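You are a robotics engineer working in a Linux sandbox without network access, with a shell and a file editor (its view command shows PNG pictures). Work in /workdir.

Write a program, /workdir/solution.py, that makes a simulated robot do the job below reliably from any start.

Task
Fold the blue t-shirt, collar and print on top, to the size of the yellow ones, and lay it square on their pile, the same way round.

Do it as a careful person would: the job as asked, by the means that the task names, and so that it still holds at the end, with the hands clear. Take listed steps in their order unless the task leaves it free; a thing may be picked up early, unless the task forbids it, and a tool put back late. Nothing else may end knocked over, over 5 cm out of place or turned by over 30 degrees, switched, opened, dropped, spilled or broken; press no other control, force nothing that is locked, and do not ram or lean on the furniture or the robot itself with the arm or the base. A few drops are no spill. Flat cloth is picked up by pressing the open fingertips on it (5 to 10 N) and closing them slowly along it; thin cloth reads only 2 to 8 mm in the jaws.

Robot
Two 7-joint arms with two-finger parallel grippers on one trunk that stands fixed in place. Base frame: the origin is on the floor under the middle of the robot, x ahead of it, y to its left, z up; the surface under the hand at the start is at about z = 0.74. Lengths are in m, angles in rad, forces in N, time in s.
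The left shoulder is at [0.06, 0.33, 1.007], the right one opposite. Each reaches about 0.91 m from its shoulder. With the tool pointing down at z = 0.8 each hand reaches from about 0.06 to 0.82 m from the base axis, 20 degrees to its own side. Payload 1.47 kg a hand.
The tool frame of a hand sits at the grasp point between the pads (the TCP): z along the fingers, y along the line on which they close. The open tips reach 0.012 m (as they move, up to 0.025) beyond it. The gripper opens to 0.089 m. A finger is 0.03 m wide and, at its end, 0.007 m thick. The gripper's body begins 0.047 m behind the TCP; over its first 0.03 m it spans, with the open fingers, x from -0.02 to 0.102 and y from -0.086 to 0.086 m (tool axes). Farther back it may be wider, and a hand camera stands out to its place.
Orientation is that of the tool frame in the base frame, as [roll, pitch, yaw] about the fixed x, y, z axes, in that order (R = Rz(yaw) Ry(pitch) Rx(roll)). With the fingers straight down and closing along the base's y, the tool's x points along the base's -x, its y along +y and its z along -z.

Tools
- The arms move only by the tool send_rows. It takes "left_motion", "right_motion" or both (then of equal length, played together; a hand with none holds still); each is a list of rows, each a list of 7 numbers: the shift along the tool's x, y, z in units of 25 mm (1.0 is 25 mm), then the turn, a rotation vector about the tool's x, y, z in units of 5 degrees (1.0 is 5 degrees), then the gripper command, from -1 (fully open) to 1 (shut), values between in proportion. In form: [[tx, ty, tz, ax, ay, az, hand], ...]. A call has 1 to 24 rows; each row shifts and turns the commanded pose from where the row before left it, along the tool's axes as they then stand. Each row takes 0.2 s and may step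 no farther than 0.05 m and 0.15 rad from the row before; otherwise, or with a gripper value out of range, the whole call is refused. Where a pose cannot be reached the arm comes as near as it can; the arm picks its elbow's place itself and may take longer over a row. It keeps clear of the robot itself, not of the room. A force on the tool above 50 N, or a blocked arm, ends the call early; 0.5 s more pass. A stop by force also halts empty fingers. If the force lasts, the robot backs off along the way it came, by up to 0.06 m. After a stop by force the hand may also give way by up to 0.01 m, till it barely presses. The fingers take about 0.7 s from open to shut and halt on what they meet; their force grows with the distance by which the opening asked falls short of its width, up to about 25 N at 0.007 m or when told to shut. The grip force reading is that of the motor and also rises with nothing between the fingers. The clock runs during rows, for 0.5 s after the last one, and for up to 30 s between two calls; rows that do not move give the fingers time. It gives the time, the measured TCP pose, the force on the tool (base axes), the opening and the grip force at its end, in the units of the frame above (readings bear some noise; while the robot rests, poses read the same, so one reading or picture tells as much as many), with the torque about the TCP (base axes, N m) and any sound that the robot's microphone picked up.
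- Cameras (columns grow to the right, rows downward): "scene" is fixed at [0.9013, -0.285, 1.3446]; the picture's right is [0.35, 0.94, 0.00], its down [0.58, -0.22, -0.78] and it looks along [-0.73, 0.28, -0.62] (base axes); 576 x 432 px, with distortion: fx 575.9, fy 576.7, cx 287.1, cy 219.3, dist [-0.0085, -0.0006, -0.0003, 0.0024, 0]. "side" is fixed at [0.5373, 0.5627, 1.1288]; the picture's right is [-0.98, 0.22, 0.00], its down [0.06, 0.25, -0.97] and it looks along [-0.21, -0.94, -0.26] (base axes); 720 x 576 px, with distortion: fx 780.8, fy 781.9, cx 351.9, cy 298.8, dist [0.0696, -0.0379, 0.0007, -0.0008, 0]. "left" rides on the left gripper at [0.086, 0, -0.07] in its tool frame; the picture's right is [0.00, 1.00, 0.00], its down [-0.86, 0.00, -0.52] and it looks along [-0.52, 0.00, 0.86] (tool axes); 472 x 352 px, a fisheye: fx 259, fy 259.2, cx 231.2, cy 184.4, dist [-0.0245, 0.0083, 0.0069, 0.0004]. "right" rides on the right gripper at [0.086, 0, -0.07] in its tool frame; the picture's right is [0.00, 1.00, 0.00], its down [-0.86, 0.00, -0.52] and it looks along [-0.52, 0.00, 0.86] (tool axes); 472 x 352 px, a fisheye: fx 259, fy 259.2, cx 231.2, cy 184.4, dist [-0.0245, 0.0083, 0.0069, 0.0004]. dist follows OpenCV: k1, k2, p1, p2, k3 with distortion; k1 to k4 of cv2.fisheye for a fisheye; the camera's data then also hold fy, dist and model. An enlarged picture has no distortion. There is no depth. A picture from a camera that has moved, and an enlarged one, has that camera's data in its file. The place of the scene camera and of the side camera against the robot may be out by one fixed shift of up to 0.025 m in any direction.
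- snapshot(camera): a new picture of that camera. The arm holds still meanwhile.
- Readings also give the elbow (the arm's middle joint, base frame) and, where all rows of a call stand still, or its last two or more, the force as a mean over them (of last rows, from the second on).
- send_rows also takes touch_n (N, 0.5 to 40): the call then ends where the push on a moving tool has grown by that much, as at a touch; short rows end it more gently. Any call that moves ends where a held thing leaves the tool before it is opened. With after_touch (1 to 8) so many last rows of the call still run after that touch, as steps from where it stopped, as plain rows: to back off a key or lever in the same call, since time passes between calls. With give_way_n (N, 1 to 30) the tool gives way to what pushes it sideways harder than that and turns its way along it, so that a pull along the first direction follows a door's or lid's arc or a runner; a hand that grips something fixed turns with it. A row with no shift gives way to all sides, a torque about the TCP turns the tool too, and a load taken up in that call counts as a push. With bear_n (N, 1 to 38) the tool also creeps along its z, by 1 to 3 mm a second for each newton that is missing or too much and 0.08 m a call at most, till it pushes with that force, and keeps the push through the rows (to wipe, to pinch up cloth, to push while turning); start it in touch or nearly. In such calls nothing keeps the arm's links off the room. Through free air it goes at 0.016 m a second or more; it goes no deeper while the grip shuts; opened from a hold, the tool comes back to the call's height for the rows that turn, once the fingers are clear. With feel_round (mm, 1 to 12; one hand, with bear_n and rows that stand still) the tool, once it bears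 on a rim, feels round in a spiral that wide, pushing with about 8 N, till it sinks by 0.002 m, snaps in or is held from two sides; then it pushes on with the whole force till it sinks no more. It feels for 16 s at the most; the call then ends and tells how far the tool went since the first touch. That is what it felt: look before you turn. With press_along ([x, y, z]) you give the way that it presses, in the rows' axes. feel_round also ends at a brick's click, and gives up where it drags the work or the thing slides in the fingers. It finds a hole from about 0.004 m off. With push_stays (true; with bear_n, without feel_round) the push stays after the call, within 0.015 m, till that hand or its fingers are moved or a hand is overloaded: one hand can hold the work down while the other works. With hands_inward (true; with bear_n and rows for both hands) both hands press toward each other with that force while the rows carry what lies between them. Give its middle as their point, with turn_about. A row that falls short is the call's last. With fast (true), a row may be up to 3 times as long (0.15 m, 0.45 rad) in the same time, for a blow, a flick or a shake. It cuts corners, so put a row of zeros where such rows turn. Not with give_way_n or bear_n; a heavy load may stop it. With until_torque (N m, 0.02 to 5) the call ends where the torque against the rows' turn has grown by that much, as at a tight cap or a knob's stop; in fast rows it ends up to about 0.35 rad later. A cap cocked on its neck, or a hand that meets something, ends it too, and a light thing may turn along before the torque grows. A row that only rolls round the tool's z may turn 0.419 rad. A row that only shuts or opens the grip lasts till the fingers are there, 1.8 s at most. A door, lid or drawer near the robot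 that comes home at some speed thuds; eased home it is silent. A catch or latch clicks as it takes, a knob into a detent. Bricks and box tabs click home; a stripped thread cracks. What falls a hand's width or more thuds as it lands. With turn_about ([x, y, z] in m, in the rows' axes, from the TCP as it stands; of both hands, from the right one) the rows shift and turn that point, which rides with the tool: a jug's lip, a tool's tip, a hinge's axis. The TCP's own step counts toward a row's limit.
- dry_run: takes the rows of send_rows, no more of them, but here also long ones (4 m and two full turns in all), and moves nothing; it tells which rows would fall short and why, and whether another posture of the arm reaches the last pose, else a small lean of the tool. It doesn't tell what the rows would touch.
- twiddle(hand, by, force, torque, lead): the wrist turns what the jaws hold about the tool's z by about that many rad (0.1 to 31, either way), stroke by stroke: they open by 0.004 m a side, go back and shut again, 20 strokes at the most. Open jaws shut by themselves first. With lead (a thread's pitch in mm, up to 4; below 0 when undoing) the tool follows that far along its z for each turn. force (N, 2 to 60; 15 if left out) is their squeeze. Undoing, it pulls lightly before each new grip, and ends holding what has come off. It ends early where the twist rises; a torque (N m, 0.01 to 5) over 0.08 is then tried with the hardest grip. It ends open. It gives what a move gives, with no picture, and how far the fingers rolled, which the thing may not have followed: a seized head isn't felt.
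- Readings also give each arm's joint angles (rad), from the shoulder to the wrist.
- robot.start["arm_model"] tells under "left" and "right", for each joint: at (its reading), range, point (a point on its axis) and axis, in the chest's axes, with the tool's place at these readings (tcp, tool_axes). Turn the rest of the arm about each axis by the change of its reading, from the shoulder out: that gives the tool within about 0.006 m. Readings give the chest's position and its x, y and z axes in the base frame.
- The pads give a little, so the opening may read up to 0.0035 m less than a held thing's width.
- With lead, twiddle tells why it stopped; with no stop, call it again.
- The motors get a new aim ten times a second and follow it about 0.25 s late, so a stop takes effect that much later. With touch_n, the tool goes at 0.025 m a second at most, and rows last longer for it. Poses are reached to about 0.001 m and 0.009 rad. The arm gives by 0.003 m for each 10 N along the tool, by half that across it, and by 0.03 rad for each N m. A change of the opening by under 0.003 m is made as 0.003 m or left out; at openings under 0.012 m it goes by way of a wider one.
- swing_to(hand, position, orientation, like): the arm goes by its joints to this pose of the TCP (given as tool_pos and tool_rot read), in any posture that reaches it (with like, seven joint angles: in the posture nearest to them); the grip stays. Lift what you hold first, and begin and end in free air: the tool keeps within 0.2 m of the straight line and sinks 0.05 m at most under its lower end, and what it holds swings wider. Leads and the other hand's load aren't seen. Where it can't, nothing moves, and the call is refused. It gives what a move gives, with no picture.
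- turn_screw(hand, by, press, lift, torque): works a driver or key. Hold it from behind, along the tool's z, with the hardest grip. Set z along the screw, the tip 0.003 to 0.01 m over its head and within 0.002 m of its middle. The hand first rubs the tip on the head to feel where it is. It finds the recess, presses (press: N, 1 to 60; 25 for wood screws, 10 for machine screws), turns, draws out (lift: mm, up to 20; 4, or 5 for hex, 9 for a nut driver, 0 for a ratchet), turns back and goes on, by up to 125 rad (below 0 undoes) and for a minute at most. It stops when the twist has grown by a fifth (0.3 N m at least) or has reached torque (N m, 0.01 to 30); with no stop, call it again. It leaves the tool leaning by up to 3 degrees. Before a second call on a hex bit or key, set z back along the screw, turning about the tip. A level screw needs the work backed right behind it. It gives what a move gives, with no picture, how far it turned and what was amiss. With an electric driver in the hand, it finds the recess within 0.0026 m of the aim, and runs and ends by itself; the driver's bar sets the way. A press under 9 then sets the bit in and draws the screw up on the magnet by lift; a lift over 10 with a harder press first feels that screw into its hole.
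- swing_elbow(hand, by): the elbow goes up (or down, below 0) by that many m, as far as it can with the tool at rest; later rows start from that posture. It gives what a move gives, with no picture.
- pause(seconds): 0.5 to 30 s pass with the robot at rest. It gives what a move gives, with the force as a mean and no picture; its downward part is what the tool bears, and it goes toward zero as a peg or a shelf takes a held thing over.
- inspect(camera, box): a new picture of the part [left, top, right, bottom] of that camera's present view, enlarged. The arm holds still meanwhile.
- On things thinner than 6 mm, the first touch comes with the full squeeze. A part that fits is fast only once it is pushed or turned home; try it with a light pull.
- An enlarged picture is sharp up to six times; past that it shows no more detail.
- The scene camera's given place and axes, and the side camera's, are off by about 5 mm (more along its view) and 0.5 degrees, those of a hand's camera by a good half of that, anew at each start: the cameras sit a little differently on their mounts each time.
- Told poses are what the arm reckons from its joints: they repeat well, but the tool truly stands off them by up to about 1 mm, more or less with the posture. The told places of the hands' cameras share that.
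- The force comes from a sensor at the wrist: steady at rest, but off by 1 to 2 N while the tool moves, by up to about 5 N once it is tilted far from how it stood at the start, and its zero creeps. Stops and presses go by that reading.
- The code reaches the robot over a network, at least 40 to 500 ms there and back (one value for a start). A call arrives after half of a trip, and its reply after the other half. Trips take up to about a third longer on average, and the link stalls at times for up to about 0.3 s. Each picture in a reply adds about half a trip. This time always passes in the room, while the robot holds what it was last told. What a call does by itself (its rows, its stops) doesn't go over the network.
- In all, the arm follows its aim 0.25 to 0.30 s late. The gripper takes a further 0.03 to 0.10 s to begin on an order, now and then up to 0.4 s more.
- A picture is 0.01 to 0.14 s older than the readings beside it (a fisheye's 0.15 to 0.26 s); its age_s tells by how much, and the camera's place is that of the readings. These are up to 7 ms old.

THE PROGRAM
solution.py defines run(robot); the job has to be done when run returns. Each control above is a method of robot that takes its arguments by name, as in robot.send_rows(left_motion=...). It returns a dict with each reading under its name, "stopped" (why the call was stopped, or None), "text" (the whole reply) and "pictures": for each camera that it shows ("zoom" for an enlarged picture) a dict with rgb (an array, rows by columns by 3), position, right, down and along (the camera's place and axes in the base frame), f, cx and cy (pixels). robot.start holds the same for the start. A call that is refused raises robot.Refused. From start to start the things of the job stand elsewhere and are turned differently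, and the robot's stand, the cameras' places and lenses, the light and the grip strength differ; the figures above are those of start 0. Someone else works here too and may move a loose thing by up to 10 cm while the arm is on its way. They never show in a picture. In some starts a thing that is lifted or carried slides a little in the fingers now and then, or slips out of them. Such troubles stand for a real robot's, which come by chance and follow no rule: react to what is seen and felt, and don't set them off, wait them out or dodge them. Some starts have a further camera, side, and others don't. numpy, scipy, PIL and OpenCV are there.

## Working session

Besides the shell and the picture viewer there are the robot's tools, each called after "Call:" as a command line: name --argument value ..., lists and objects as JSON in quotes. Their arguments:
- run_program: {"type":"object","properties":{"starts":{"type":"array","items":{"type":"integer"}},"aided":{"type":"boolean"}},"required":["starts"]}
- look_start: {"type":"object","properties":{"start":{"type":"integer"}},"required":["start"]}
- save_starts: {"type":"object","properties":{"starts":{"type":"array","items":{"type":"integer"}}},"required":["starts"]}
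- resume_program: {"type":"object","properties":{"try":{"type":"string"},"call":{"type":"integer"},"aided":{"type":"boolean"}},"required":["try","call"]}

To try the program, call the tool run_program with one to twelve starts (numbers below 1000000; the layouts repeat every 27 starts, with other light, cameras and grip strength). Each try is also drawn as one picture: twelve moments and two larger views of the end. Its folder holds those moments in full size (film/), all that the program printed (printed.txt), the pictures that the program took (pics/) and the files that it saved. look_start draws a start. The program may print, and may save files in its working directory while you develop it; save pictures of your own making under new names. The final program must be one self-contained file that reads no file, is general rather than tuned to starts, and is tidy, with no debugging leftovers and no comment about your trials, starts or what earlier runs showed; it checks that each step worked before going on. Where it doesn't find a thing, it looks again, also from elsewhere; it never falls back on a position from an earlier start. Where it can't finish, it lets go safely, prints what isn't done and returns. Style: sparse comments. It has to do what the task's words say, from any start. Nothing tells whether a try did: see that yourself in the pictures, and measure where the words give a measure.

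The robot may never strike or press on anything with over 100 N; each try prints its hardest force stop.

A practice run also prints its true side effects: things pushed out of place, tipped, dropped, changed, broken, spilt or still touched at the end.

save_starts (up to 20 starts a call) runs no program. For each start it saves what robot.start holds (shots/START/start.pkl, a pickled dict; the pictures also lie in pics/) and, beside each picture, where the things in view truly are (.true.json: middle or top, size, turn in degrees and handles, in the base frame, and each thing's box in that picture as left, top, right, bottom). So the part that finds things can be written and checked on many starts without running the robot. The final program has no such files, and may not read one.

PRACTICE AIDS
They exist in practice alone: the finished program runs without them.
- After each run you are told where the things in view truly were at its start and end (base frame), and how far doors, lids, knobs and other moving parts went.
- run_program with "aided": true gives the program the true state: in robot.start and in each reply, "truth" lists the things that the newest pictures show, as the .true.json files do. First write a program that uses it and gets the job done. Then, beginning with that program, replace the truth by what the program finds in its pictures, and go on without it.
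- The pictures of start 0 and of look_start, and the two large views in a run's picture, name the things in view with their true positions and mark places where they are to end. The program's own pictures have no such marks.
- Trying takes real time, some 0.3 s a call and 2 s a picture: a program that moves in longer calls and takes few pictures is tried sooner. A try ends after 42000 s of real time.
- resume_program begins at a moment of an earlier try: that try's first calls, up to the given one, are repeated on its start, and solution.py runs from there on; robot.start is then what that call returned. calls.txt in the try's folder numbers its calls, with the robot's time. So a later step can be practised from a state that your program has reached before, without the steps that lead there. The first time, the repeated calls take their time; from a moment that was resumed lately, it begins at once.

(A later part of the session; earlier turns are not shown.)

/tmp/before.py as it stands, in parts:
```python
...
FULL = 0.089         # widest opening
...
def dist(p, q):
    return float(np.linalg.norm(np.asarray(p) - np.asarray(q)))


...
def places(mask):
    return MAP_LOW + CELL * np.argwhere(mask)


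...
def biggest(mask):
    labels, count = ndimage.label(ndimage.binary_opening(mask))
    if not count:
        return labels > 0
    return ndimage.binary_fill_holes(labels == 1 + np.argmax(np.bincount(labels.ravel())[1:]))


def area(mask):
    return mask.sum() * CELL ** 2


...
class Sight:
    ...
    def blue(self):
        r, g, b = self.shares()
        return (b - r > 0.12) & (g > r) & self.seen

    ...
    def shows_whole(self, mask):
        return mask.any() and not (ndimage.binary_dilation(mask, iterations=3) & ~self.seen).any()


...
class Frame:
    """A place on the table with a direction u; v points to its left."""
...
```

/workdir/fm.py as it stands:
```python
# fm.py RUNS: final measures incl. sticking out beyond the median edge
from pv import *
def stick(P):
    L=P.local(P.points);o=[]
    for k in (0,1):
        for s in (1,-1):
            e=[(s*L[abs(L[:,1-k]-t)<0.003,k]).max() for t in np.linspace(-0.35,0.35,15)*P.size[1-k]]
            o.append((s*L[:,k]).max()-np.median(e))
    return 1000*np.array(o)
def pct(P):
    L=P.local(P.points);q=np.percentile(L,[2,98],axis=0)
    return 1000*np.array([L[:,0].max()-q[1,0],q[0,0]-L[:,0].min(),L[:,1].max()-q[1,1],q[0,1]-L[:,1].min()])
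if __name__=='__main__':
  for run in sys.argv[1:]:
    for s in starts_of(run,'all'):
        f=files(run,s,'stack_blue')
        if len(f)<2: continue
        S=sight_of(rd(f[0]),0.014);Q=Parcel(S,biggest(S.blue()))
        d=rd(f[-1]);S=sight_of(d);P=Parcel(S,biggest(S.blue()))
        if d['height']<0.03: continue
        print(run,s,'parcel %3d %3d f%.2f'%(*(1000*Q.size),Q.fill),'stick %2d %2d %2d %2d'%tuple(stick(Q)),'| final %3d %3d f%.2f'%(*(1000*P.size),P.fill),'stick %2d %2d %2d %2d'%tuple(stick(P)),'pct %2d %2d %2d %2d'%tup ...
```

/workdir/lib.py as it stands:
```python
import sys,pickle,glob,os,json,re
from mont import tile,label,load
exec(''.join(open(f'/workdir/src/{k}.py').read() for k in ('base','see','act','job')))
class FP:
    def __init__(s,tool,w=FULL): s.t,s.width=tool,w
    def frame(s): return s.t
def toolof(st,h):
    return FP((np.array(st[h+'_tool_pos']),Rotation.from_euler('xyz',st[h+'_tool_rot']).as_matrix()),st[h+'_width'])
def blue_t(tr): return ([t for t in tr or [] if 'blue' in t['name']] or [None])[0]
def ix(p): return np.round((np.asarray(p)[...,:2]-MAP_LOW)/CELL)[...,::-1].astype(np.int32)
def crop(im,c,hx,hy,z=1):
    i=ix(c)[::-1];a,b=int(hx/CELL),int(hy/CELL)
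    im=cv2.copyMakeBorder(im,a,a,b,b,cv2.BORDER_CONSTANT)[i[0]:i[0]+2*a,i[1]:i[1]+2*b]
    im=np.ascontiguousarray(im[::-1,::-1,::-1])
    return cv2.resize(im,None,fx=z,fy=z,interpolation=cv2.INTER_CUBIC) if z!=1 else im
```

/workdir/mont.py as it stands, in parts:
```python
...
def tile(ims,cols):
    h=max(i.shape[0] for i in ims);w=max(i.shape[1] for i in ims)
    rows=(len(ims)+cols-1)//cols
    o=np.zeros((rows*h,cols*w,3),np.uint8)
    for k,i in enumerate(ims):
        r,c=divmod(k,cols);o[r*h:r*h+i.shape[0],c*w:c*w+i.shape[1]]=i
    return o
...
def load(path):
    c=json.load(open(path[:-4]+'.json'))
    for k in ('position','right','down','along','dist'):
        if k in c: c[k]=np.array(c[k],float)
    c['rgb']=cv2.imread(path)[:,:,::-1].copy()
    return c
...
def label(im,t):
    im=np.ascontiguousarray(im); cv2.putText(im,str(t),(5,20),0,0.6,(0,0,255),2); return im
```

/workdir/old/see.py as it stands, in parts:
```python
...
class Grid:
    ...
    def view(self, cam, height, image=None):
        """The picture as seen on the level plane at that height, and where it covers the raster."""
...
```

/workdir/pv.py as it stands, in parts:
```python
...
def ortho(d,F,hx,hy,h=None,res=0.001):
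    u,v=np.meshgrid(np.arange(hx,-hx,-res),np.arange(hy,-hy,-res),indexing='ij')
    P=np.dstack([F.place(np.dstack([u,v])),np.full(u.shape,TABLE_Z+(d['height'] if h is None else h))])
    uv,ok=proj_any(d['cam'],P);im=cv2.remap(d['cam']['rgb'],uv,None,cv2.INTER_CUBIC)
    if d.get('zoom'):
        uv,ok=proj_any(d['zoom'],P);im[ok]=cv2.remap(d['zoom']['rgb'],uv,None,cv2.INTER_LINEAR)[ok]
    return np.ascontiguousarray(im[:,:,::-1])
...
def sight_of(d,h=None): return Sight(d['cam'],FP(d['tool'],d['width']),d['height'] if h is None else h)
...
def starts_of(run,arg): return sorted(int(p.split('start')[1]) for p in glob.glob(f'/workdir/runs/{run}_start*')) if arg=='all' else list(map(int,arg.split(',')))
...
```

Call:
run_program --starts '[419,420,422,423,424,425,426,427,428,429,430,431]' --aided false

```text
start 419: the program ran to its end; ended at 918 s after 343 calls; force stops 0; side effects: none; picture: runs/038_start419/film.png
truly, at the start (base frame, m): blue t-shirt middle [0.494, -0.03, 0.772], its own corners (two of the hem, then the upper outer ends) [[0.421, -0.061, 0.741], [0.486, -0.029, 0.741], [0.573, -0.107, 0.741], [0.416, 0.024, 0.741]], the middle of its top edge [0.58, -0.024, 0.745], 21% lying open; folded yellow t-shirt middle [0.494, 0.244, 0.771], turned -74.0 degrees; folded yellow t-shirt middle [0.503, 0.256, 0.75], turned -76.0 degrees
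truly, at the end (base frame, m): blue t-shirt middle [0.487, 0.243, 0.798], its own corners (two of the hem, then the upper outer ends) [[0.524, 0.257, 0.788], [0.519, 0.233, 0.787], [0.516, 0.31, 0.796], [0.53, 0.248, 0.789]], the middle of its top edge [0.61, 0.267, 0.781], 26% lying open
Attempt 1 failed: the shirt is not folded square to the size of the others.
The blue t-shirt lies folded on the pile.

start 420: the program ran to its end; ended at 240 s after 107 calls; force stops 0; side effects: none; picture: runs/038_start420/film.png
truly, at the start (base frame, m): blue t-shirt middle [0.542, -0.26, 0.772], its own corners (two of the hem, then the upper outer ends) [[0.464, -0.242, 0.741], [0.536, -0.254, 0.741], [0.561, -0.368, 0.741], [0.51, -0.17, 0.741]], the middle of its top edge [0.616, -0.305, 0.745], 21% lying open; folded yellow t-shirt middle [0.423, -0.033, 0.771], turned -79.0 degrees; folded yellow t-shirt middle [0.434, -0.021, 0.75], turned -81.0 degrees
truly, at the end (base frame, m): blue t-shirt middle [0.41, -0.03, 0.795], its own corners (two of the hem, then the upper outer ends) [[0.468, -0.021, 0.79], [0.489, -0.064, 0.79], [0.407, -0.056, 0.794], [0.423, 0.014, 0.798]], the middle of its top edge [0.526, -0.002, 0.783], 28% lying open
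The blue t-shirt lies folded on the pile.

start 422: the program ran to its end; ended at 298 s after 109 calls; force stops 0; side effects: none; picture: runs/038_start422/film.png
truly, at the start (base frame, m): blue t-shirt middle [0.538, -0.051, 0.772], its own corners (two of the hem, then the upper outer ends) [[0.462, -0.028, 0.741], [0.533, -0.045, 0.741], [0.551, -0.161, 0.741], [0.513, 0.04, 0.741]], the middle of its top edge [0.609, -0.101, 0.745], 20% lying open; folded yellow t-shirt middle [0.518, 0.192, 0.771], turned -69.0 degrees; folded yellow t-shirt middle [0.527, 0.201, 0.75], turned -72.0 degrees
truly, at the end (base frame, m): blue t-shirt middle [0.514, 0.187, 0.798], its own corners (two of the hem, then the upper outer ends) [[0.562, 0.23, 0.787], [0.559, 0.185, 0.787], [0.553, 0.251, 0.813], [0.5, 0.186, 0.798]], the middle of its top edge [0.632, 0.224, 0.78], 27% lying open
The blue t-shirt lies folded on the pile.

start 423: the program ran to its end; ended at 245 s after 107 calls; force stops 0; side effects: none; picture: runs/038_start423/film.png
truly, at the start (base frame, m): blue t-shirt middle [0.501, -0.103, 0.772], its own corners (two of the hem, then the upper outer ends) [[0.422, -0.111, 0.741], [0.494, -0.1, 0.741], [0.554, -0.2, 0.741], [0.443, -0.028, 0.741]], the middle of its top edge [0.585, -0.123, 0.745], 21% lying open; folded yellow t-shirt middle [0.527, 0.181, 0.771], turned -104.0 degrees; folded yellow t-shirt middle [0.536, 0.18, 0.75], turned -106.0 degrees
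truly, at the end (base frame, m): blue t-shirt middle [0.519, 0.184, 0.798], its own corners (two of the hem, then the upper outer ends) [[0.587, 0.191, 0.786], [0.578, 0.165, 0.8], [0.56, 0.23, 0.814], [0.539, 0.222, 0.799]], the middle of its top edge [0.628, 0.148, 0.783], 25% lying open
The blue t-shirt lies folded on the pile.

start 424: the program ran to its end; ended at 283 s after 119 calls; force stops 0; side effects: none; picture: runs/038_start424/film.png
truly, at the start (base frame, m): blue t-shirt middle [0.42, 0.319, 0.772], its own corners (two of the hem, then the upper outer ends) [[0.342, 0.304, 0.741], [0.412, 0.321, 0.741], [0.482, 0.228, 0.741], [0.355, 0.388, 0.741]], the middle of its top edge [0.506, 0.308, 0.745], 20% lying open; folded yellow t-shirt middle [0.36, 0.548, 0.771], turned -81.0 degrees; folded yellow t-shirt middle [0.371, 0.559, 0.75], turned -84.0 degrees
truly, at the end (base frame, m): blue t-shirt middle [0.351, 0.543, 0.799], its own corners (two of the hem, then the upper outer ends) [[0.391, 0.548, 0.79], [0.4, 0.513, 0.792], [0.389, 0.599, 0.812], [0.387, 0.574, 0.801]], the middle of its top edge [0.473, 0.532, 0.783], 26% lying open; folded yellow t-shirt middle [0.36, 0.548, 0.771], turned -81.0 degrees; folded yellow t-shirt middle [0.371, 0.559, 0.75], turned -84.0 degrees
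The blue t-shirt lies folded on the pile.

start 425: the program ran to its end; ended at 264 s after 107 calls; force stops 0; side effects: none; picture: runs/038_start425/film.png
truly, at the start (base frame, m): blue t-shirt middle [0.644, 0.162, 0.772], its own corners (two of the hem, then the upper outer ends) [[0.566, 0.177, 0.741], [0.638, 0.167, 0.741], [0.669, 0.055, 0.741], [0.609, 0.25, 0.741]], the middle of its top edge [0.72, 0.12, 0.745], 21% lying open; folded yellow t-shirt middle [0.632, 0.395, 0.771], turned -100.0 degrees; folded yellow t-shirt middle [0.641, 0.392, 0.75], turned -102.0 degrees
truly, at the end (base frame, m): blue t-shirt middle [0.621, 0.396, 0.798], its own corners (two of the hem, then the upper outer ends) [[0.674, 0.388, 0.787], [0.655, 0.384, 0.789], [0.685, 0.439, 0.81], [0.663, 0.428, 0.796]], the middle of its top edge [0.748, 0.36, 0.778], 26% lying open
The blue t-shirt lies folded on the pile.

start 426: the program ran to its end; ended at 245 s after 108 calls; force stops 0; side effects: none; picture: runs/038_start426/film.png
truly, at the start (base frame, m): blue t-shirt middle [0.528, 0.14, 0.772], its own corners (two of the hem, then the upper outer ends) [[0.452, 0.117, 0.741], [0.52, 0.142, 0.741], [0.599, 0.055, 0.741], [0.457, 0.202, 0.741]], the middle of its top edge [0.614, 0.137, 0.745], 21% lying open; folded yellow t-shirt middle [0.56, 0.384, 0.771], turned -101.0 degrees; folded yellow t-shirt middle [0.57, 0.382, 0.75], turned -103.0 degrees
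truly, at the end (base frame, m): blue t-shirt middle [0.551, 0.387, 0.796], its own corners (two of the hem, then the upper outer ends) [[0.628, 0.398, 0.783], [0.589, 0.346, 0.799], [0.57, 0.436, 0.804], [0.583, 0.39, 0.789]], the middle of its top edge [0.665, 0.344, 0.783], 28% lying open
The blue t-shirt lies folded on the pile.

start 427: the program ran to its end; ended at 251 s after 114 calls; force stops 0; side effects: none; picture: runs/038_start427/film.png
truly, at the start (base frame, m): blue t-shirt middle [0.437, 0.064, 0.772], its own corners (two of the hem, then the upper outer ends) [[0.359, 0.048, 0.741], [0.429, 0.066, 0.741], [0.5, -0.026, 0.741], [0.371, 0.132, 0.741]], the middle of its top edge [0.523, 0.054, 0.745], 21% lying open; folded yellow t-shirt middle [0.548, 0.327, 0.771], turned -86.0 degrees; folded yellow t-shirt middle [0.559, 0.333, 0.75], turned -89.0 degrees
truly, at the end (base frame, m): blue t-shirt middle [0.535, 0.324, 0.795], its own corners (two of the hem, then the upper outer ends) [[0.58, 0.355, 0.786], [0.574, 0.305, 0.79], [0.613, 0.357, 0.793], [0.591, 0.288, 0.789]], the middle of its top edge [0.663, 0.33, 0.782], 29% lying open
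The blue t-shirt lies folded on the pile.

start 428: the program ran to its end; ended at 254 s after 110 calls; force stops 0; side effects: none; picture: runs/038_start428/film.png
truly, at the start (base frame, m): blue t-shirt middle [0.533, 0.027, 0.772], its own corners (two of the hem, then the upper outer ends) [[0.462, -0.007, 0.741], [0.526, 0.028, 0.741], [0.616, -0.045, 0.741], [0.453, 0.077, 0.741]], the middle of its top edge [0.619, 0.038, 0.745], 21% lying open; folded yellow t-shirt middle [0.496, 0.275, 0.771], turned -64.0 degrees; folded yellow t-shirt middle [0.503, 0.28, 0.75], turned -66.0 degrees
truly, at the end (base frame, m): blue t-shirt middle [0.486, 0.27, 0.797], its own corners (two of the hem, then the upper outer ends) [[0.529, 0.319, 0.786], [0.542, 0.292, 0.793], [0.506, 0.333, 0.804], [0.499, 0.325, 0.792]], the middle of its top edge [0.591, 0.32, 0.783], 26% lying open
The blue t-shirt lies folded on the pile.

start 429: the program ran to its end; ended at 539 s after 237 calls; force stops 0; side effects: none; picture: runs/038_start429/film.png
truly, at the start (base frame, m): blue t-shirt middle [0.631, -0.028, 0.772], its own corners (two of the hem, then the upper outer ends) [[0.552, -0.02, 0.741], [0.625, -0.023, 0.741], [0.665, -0.133, 0.741], [0.589, 0.056, 0.741]], the middle of its top edge [0.711, -0.063, 0.745], 20% lying open; folded yellow t-shirt middle [0.467, 0.254, 0.771], turned -88.0 degrees; folded yellow t-shirt middle [0.477, 0.259, 0.75], turned -90.0 degrees
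truly, at the end (base frame, m): blue t-shirt middle [0.461, 0.256, 0.796], its own corners (two of the hem, then the upper outer ends) [[0.539, 0.284, 0.787], [0.527, 0.231, 0.791], [0.432, 0.259, 0.804], [0.494, 0.261, 0.788]], the middle of its top edge [0.579, 0.256, 0.783], 25% lying open
Attempt 1 failed: the shirt is not folded square to the size of the others.
The blue t-shirt lies folded on the pile.

start 430: the program ran to its end; ended at 282 s after 106 calls; force stops 0; side effects: none; picture: runs/038_start430/film.png
truly, at the start (base frame, m): blue t-shirt middle [0.604, -0.038, 0.772], its own corners (two of the hem, then the upper outer ends) [[0.525, -0.034, 0.741], [0.598, -0.033, 0.741], [0.642, -0.141, 0.741], [0.558, 0.045, 0.741]], the middle of its top edge [0.685, -0.07, 0.745], 20% lying open; folded yellow t-shirt middle [0.625, 0.233, 0.771], turned -113.0 degrees; folded yellow t-shirt middle [0.634, 0.238, 0.75], turned -116.0 degrees
truly, at the end (base frame, m): blue t-shirt middle [0.615, 0.243, 0.797], its own corners (two of the hem, then the upper outer ends) [[0.694, 0.248, 0.808], [0.688, 0.191, 0.787], [0.602, 0.246, 0.814], [0.591, 0.262, 0.798]], the middle of its top edge [0.732, 0.206, 0.784], 25% lying open
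The blue t-shirt lies folded on the pile.

start 431: the program ran to its end; ended at 246 s after 105 calls; force stops 0; side effects: none; picture: runs/038_start431/film.png
truly, at the start (base frame, m): blue t-shirt middle [0.654, -0.04, 0.772], its own corners (two of the hem, then the upper outer ends) [[0.579, -0.015, 0.741], [0.649, -0.034, 0.741], [0.664, -0.15, 0.741], [0.631, 0.052, 0.741]], the middle of its top edge [0.724, -0.092, 0.745], 21% lying open; folded yellow t-shirt middle [0.644, 0.185, 0.771], turned -118.0 degrees
truly, at the end (base frame, m): blue t-shirt middle [0.629, 0.19, 0.796], its own corners (two of the hem, then the upper outer ends) [[0.683, 0.191, 0.789], [0.672, 0.133, 0.791], [0.704, 0.191, 0.803], [0.67, 0.24, 0.802]], the middle of its top edge [0.733, 0.128, 0.783], 28% lying open
The blue t-shirt lies folded on the pile.
```

```bash
cd /workdir; cmp solution.py old/final_036.py && echo "solution.py = final_036"; python3 fin.py 038; cp v/a.png v/fin038.png
```

```text
solution.py = final_036
419 393_right.png size 229 x 180 fill 0.91 angle   2 stick  6  1  1  1 edges far 10 near -8 left  0 right -7 print off -11
420 132_right.png size 221 x 207 fill 0.87 angle   0 stick  3  1  0  5 edges far -7 near  0 left  4 right 14 print off 20
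422 138_right.png size 233 x 189 fill 0.88 angle   0 stick  7  1  1  4 edges far 12 near -8 left -4 right  5 print off -10
423 134_right.png size 222 x 183 fill 0.89 angle   1 stick  6  0  4  4 edges far  0 near -3 left -2 right -3 print off 3
424 147_left.png size 229 x 192 fill 0.86 angle  -3 stick  4  5  4  6 edges far  2 near  3 left -5 right 11 print off -10
425 133_left.png size 243 x 176 fill 0.87 angle   2 stick  3  8  2  9 edges far  7 near  7 left -3 right -8 print off -3
426 135_left.png size 233 x 202 fill 0.86 angle  -3 stick  7  2  1 12 edges far  7 near  0 left  7 right  4 print off 2
427 140_left.png size 244 x 189 fill 0.89 angle  -4 stick  8  1  3  4 edges far  0 near 14 left -3 right  8 print off 2
428 136_left.png size 228 x 184 fill 0.88 angle   0 stick  8  1  1  3 edges far -2 near  2 left-10 right  6 print off 5
429 278_right.png size 222 x 193 fill 0.87 angle   0 stick  5  3  2  7 edges far  2 near -9 left  1 right  3 print off 18
430 134_left.png size 218 x 193 fill 0.86 angle  -1 stick  3  2  8  2 edges far -1 near -7 left  6 right -2 print off 3
431 130_right.png size 229 x 186 fill 0.91 angle   0 stick  8  1  1  1 edges far -5 near  6 left -6 right  4 print off 0
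```

View /workdir/v/fin038.png

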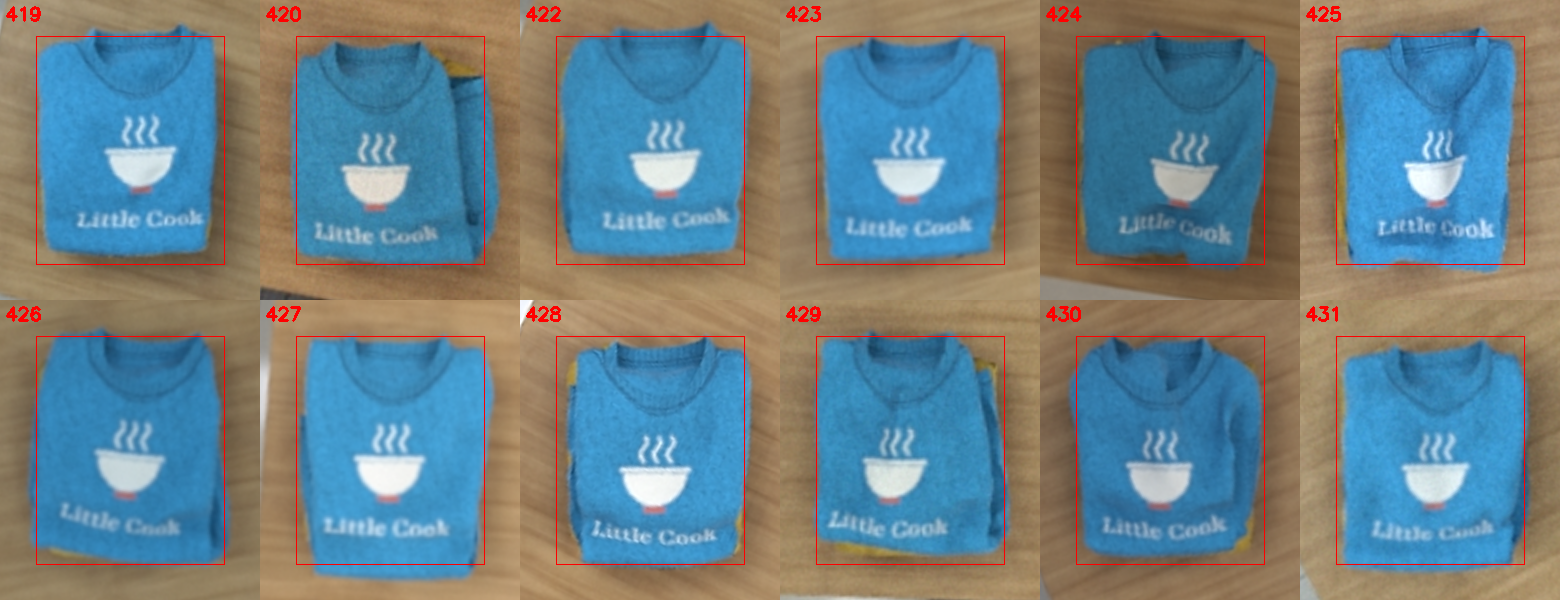

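```bash
cd /workdir; cat pv.py; cat > fs.py <<'E'
# fs.py RUN starts: the top views of the shirt in a final (non-dev) run, one row per start
from pv import *
def view_of(f,h=0.006):
    c=load(f);R=np.array([-0.857*c['down']-0.515*c['along'],c['right'],-0.515*c['down']+0.857*c['along']]).T
    return dict(cam=c,tool=(c['position']-R@[0.086,0,-0.07],R),width=FULL,height=h)
def tops(run,s):
    fs=sorted(glob.glob(f'runs/{run}_start{s}/pics/*_left.png')+glob.glob(f'runs/{run}_start{s}/pics/*_right.png'),key=lambda p:int(os.path.basename(p).split('_')[0]))
    out=[]
    for f in fs:
        d=view_of(f)
        if d['cam']['position'][2]<1.2 or int(os.path.basename(f).split('_')[0])==0: continue
        S=sight_of(d);m=biggest(S.blue())
        if area(m)>0.02 and S.shows_whole(m):
            p=places(m);c=(p.min(0)+p.max(0))/2
            if dist(c-[0.05,0],d['tool'][0][:2])<0.11: out.append((f,d,c))
    return out
if __name__=='__main__':
    run=sys.argv[1];ims=[];N=int(sys.argv[3]) if len(sys.argv)>3 else 6
    for s in map(int,sys.argv[2].split(',')):
        for f,d,c in tops(run,s)[-N:]:
            ims.append(label(ortho(d,Frame(c,0),0.25,0.15 if N<6 else 0.16),'%d %s'%(s,os.path.basename(f)[:3])))
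    cv2.imwrite('v/b.png',tile(ims,N))
E
python3 fs.py 038 420,429,430 5
```

```text
# pv.py RUN starts pattern which hx hy cols [out]: ortho mosaics of saved finds (zoom pictures)
from lib import *
def proj_any(cam,P):
    if cam.get('model')=='fisheye' or (len(cam.get('dist',[]))==4): return project(cam,P)
    d=P-cam['position'];x,y,z=(d@np.asarray(cam[k]) for k in ('right','down','along'))
    uv=np.stack([cam['cx']+cam['f']*x/z,cam['cy']+cam.get('fy',cam['f'])*y/z],-1).astype(np.float32)
    return uv,((uv>=0)&(uv<np.array(cam['rgb'].shape[1::-1])-1)).all(-1)
def ortho(d,F,hx,hy,h=None,res=0.001):
    u,v=np.meshgrid(np.arange(hx,-hx,-res),np.arange(hy,-hy,-res),indexing='ij')
    P=np.dstack([F.place(np.dstack([u,v])),np.full(u.shape,TABLE_Z+(d['height'] if h is None else h))])
    uv,ok=proj_any(d['cam'],P);im=cv2.remap(d['cam']['rgb'],uv,None,cv2.INTER_CUBIC)
    if d.get('zoom'):
        uv,ok=proj_any(d['zoom'],P);im[ok]=cv2.remap(d['zoom']['rgb'],uv,None,cv2.INTER_LINEAR)[ok]
    return np.ascontiguousarray(im[:,:,::-1])
def rd(f): return pickle.load(open(f,'rb'))
def sight_of(d,h=None): return Sight(d['cam'],FP(d['tool'],d['width']),d['height'] if h is None else h)
def files(run,s,pat): return sorted(glob.glob(f'/workdir/runs/{run}_start{s}/p[0-9]*_{pat}.pkl'))
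def starts_of(run,arg): return sorted(int(p.split('start')[1]) for p in glob.glob(f'/workdir/runs/{run}_start*')) if arg=='all' else list(map(int,arg.split(',')))
if __name__=='__main__':
    run,st,pat,which,hx,hy,cols=sys.argv[1:8];res=float(sys.argv[8]) if len(sys.argv)>8 else 0.001;ims=[]
    for s in starts_of(run,st):
        fs=files(run,s,pat)
        if which!='all': fs=[fs[int(k)] for k in which.split(',') if -len(fs)<=int(k)<len(fs)]
        for f in fs:
            d=rd(f);m=biggest(sight_of(d).blue());p=places(m)
            if not len(p): continue
            ims.append(label(ortho(d,Frame((p.min(0)+p.max(0))/2,0),float(hx),float(hy),res=res),'%d %s'%(s,os.path.basename(f)[:3])))
    cv2.imwrite('v/a.png',tile(ims,int(cols)))
```

View /workdir/v/b.png

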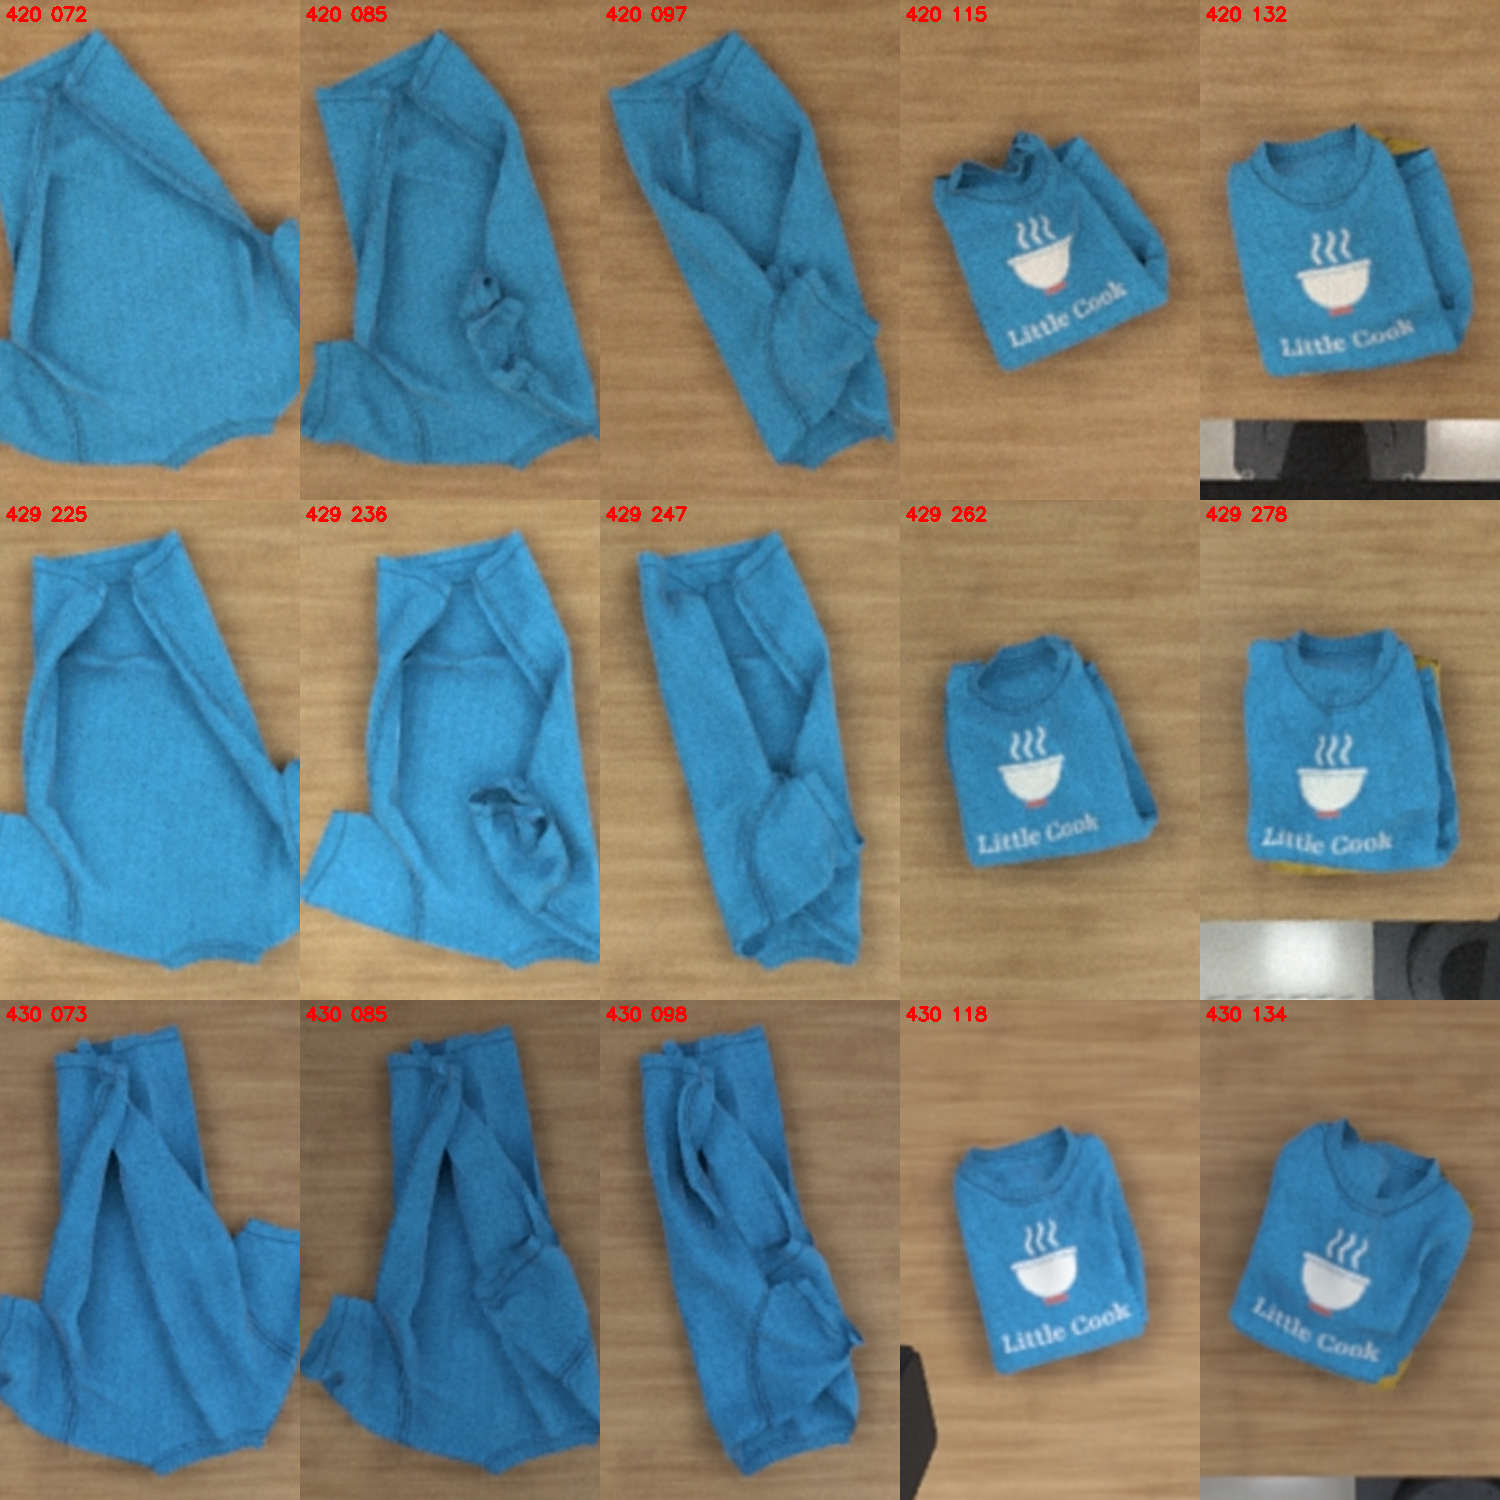

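```bash
cd /workdir; cat > fs2.py <<'E'
# fs2.py RUN starts k res hx hy cols: the k-th top view(s) of the shirt in each start
from fs import *
ims=[];res,hx,hy=map(float,sys.argv[4:7])
for run in sys.argv[1].split(','):
  for s in starts_of(run,sys.argv[2]):
    if not os.path.exists(f'runs/{run}_start{s}'): continue
    fn=f'/tmp/tops_{run}_{s}.pkl'
    if not os.path.exists(fn): pickle.dump(tops(run,s),open(fn,'wb'))
    T=rd(fn)
    for k in (range(len(T)) if sys.argv[3]=='all' else map(int,sys.argv[3].split(','))):
        f,d,c=T[k];ims.append(label(ortho(d,Frame(c,0),hx,hy,res=res),'%d %s'%(s,os.path.basename(f)[:3])))
cv2.imwrite('v/b.png',tile(ims,int(sys.argv[7])))
E
timeout 560 python3 fs2.py 036,038 all -5 0.002 0.26 0.27 6; cp v/b.png v/c.png; python3 fs2.py 038 419,429 all 0.0025 0.27 0.27 8
```

```text
(no output)
```

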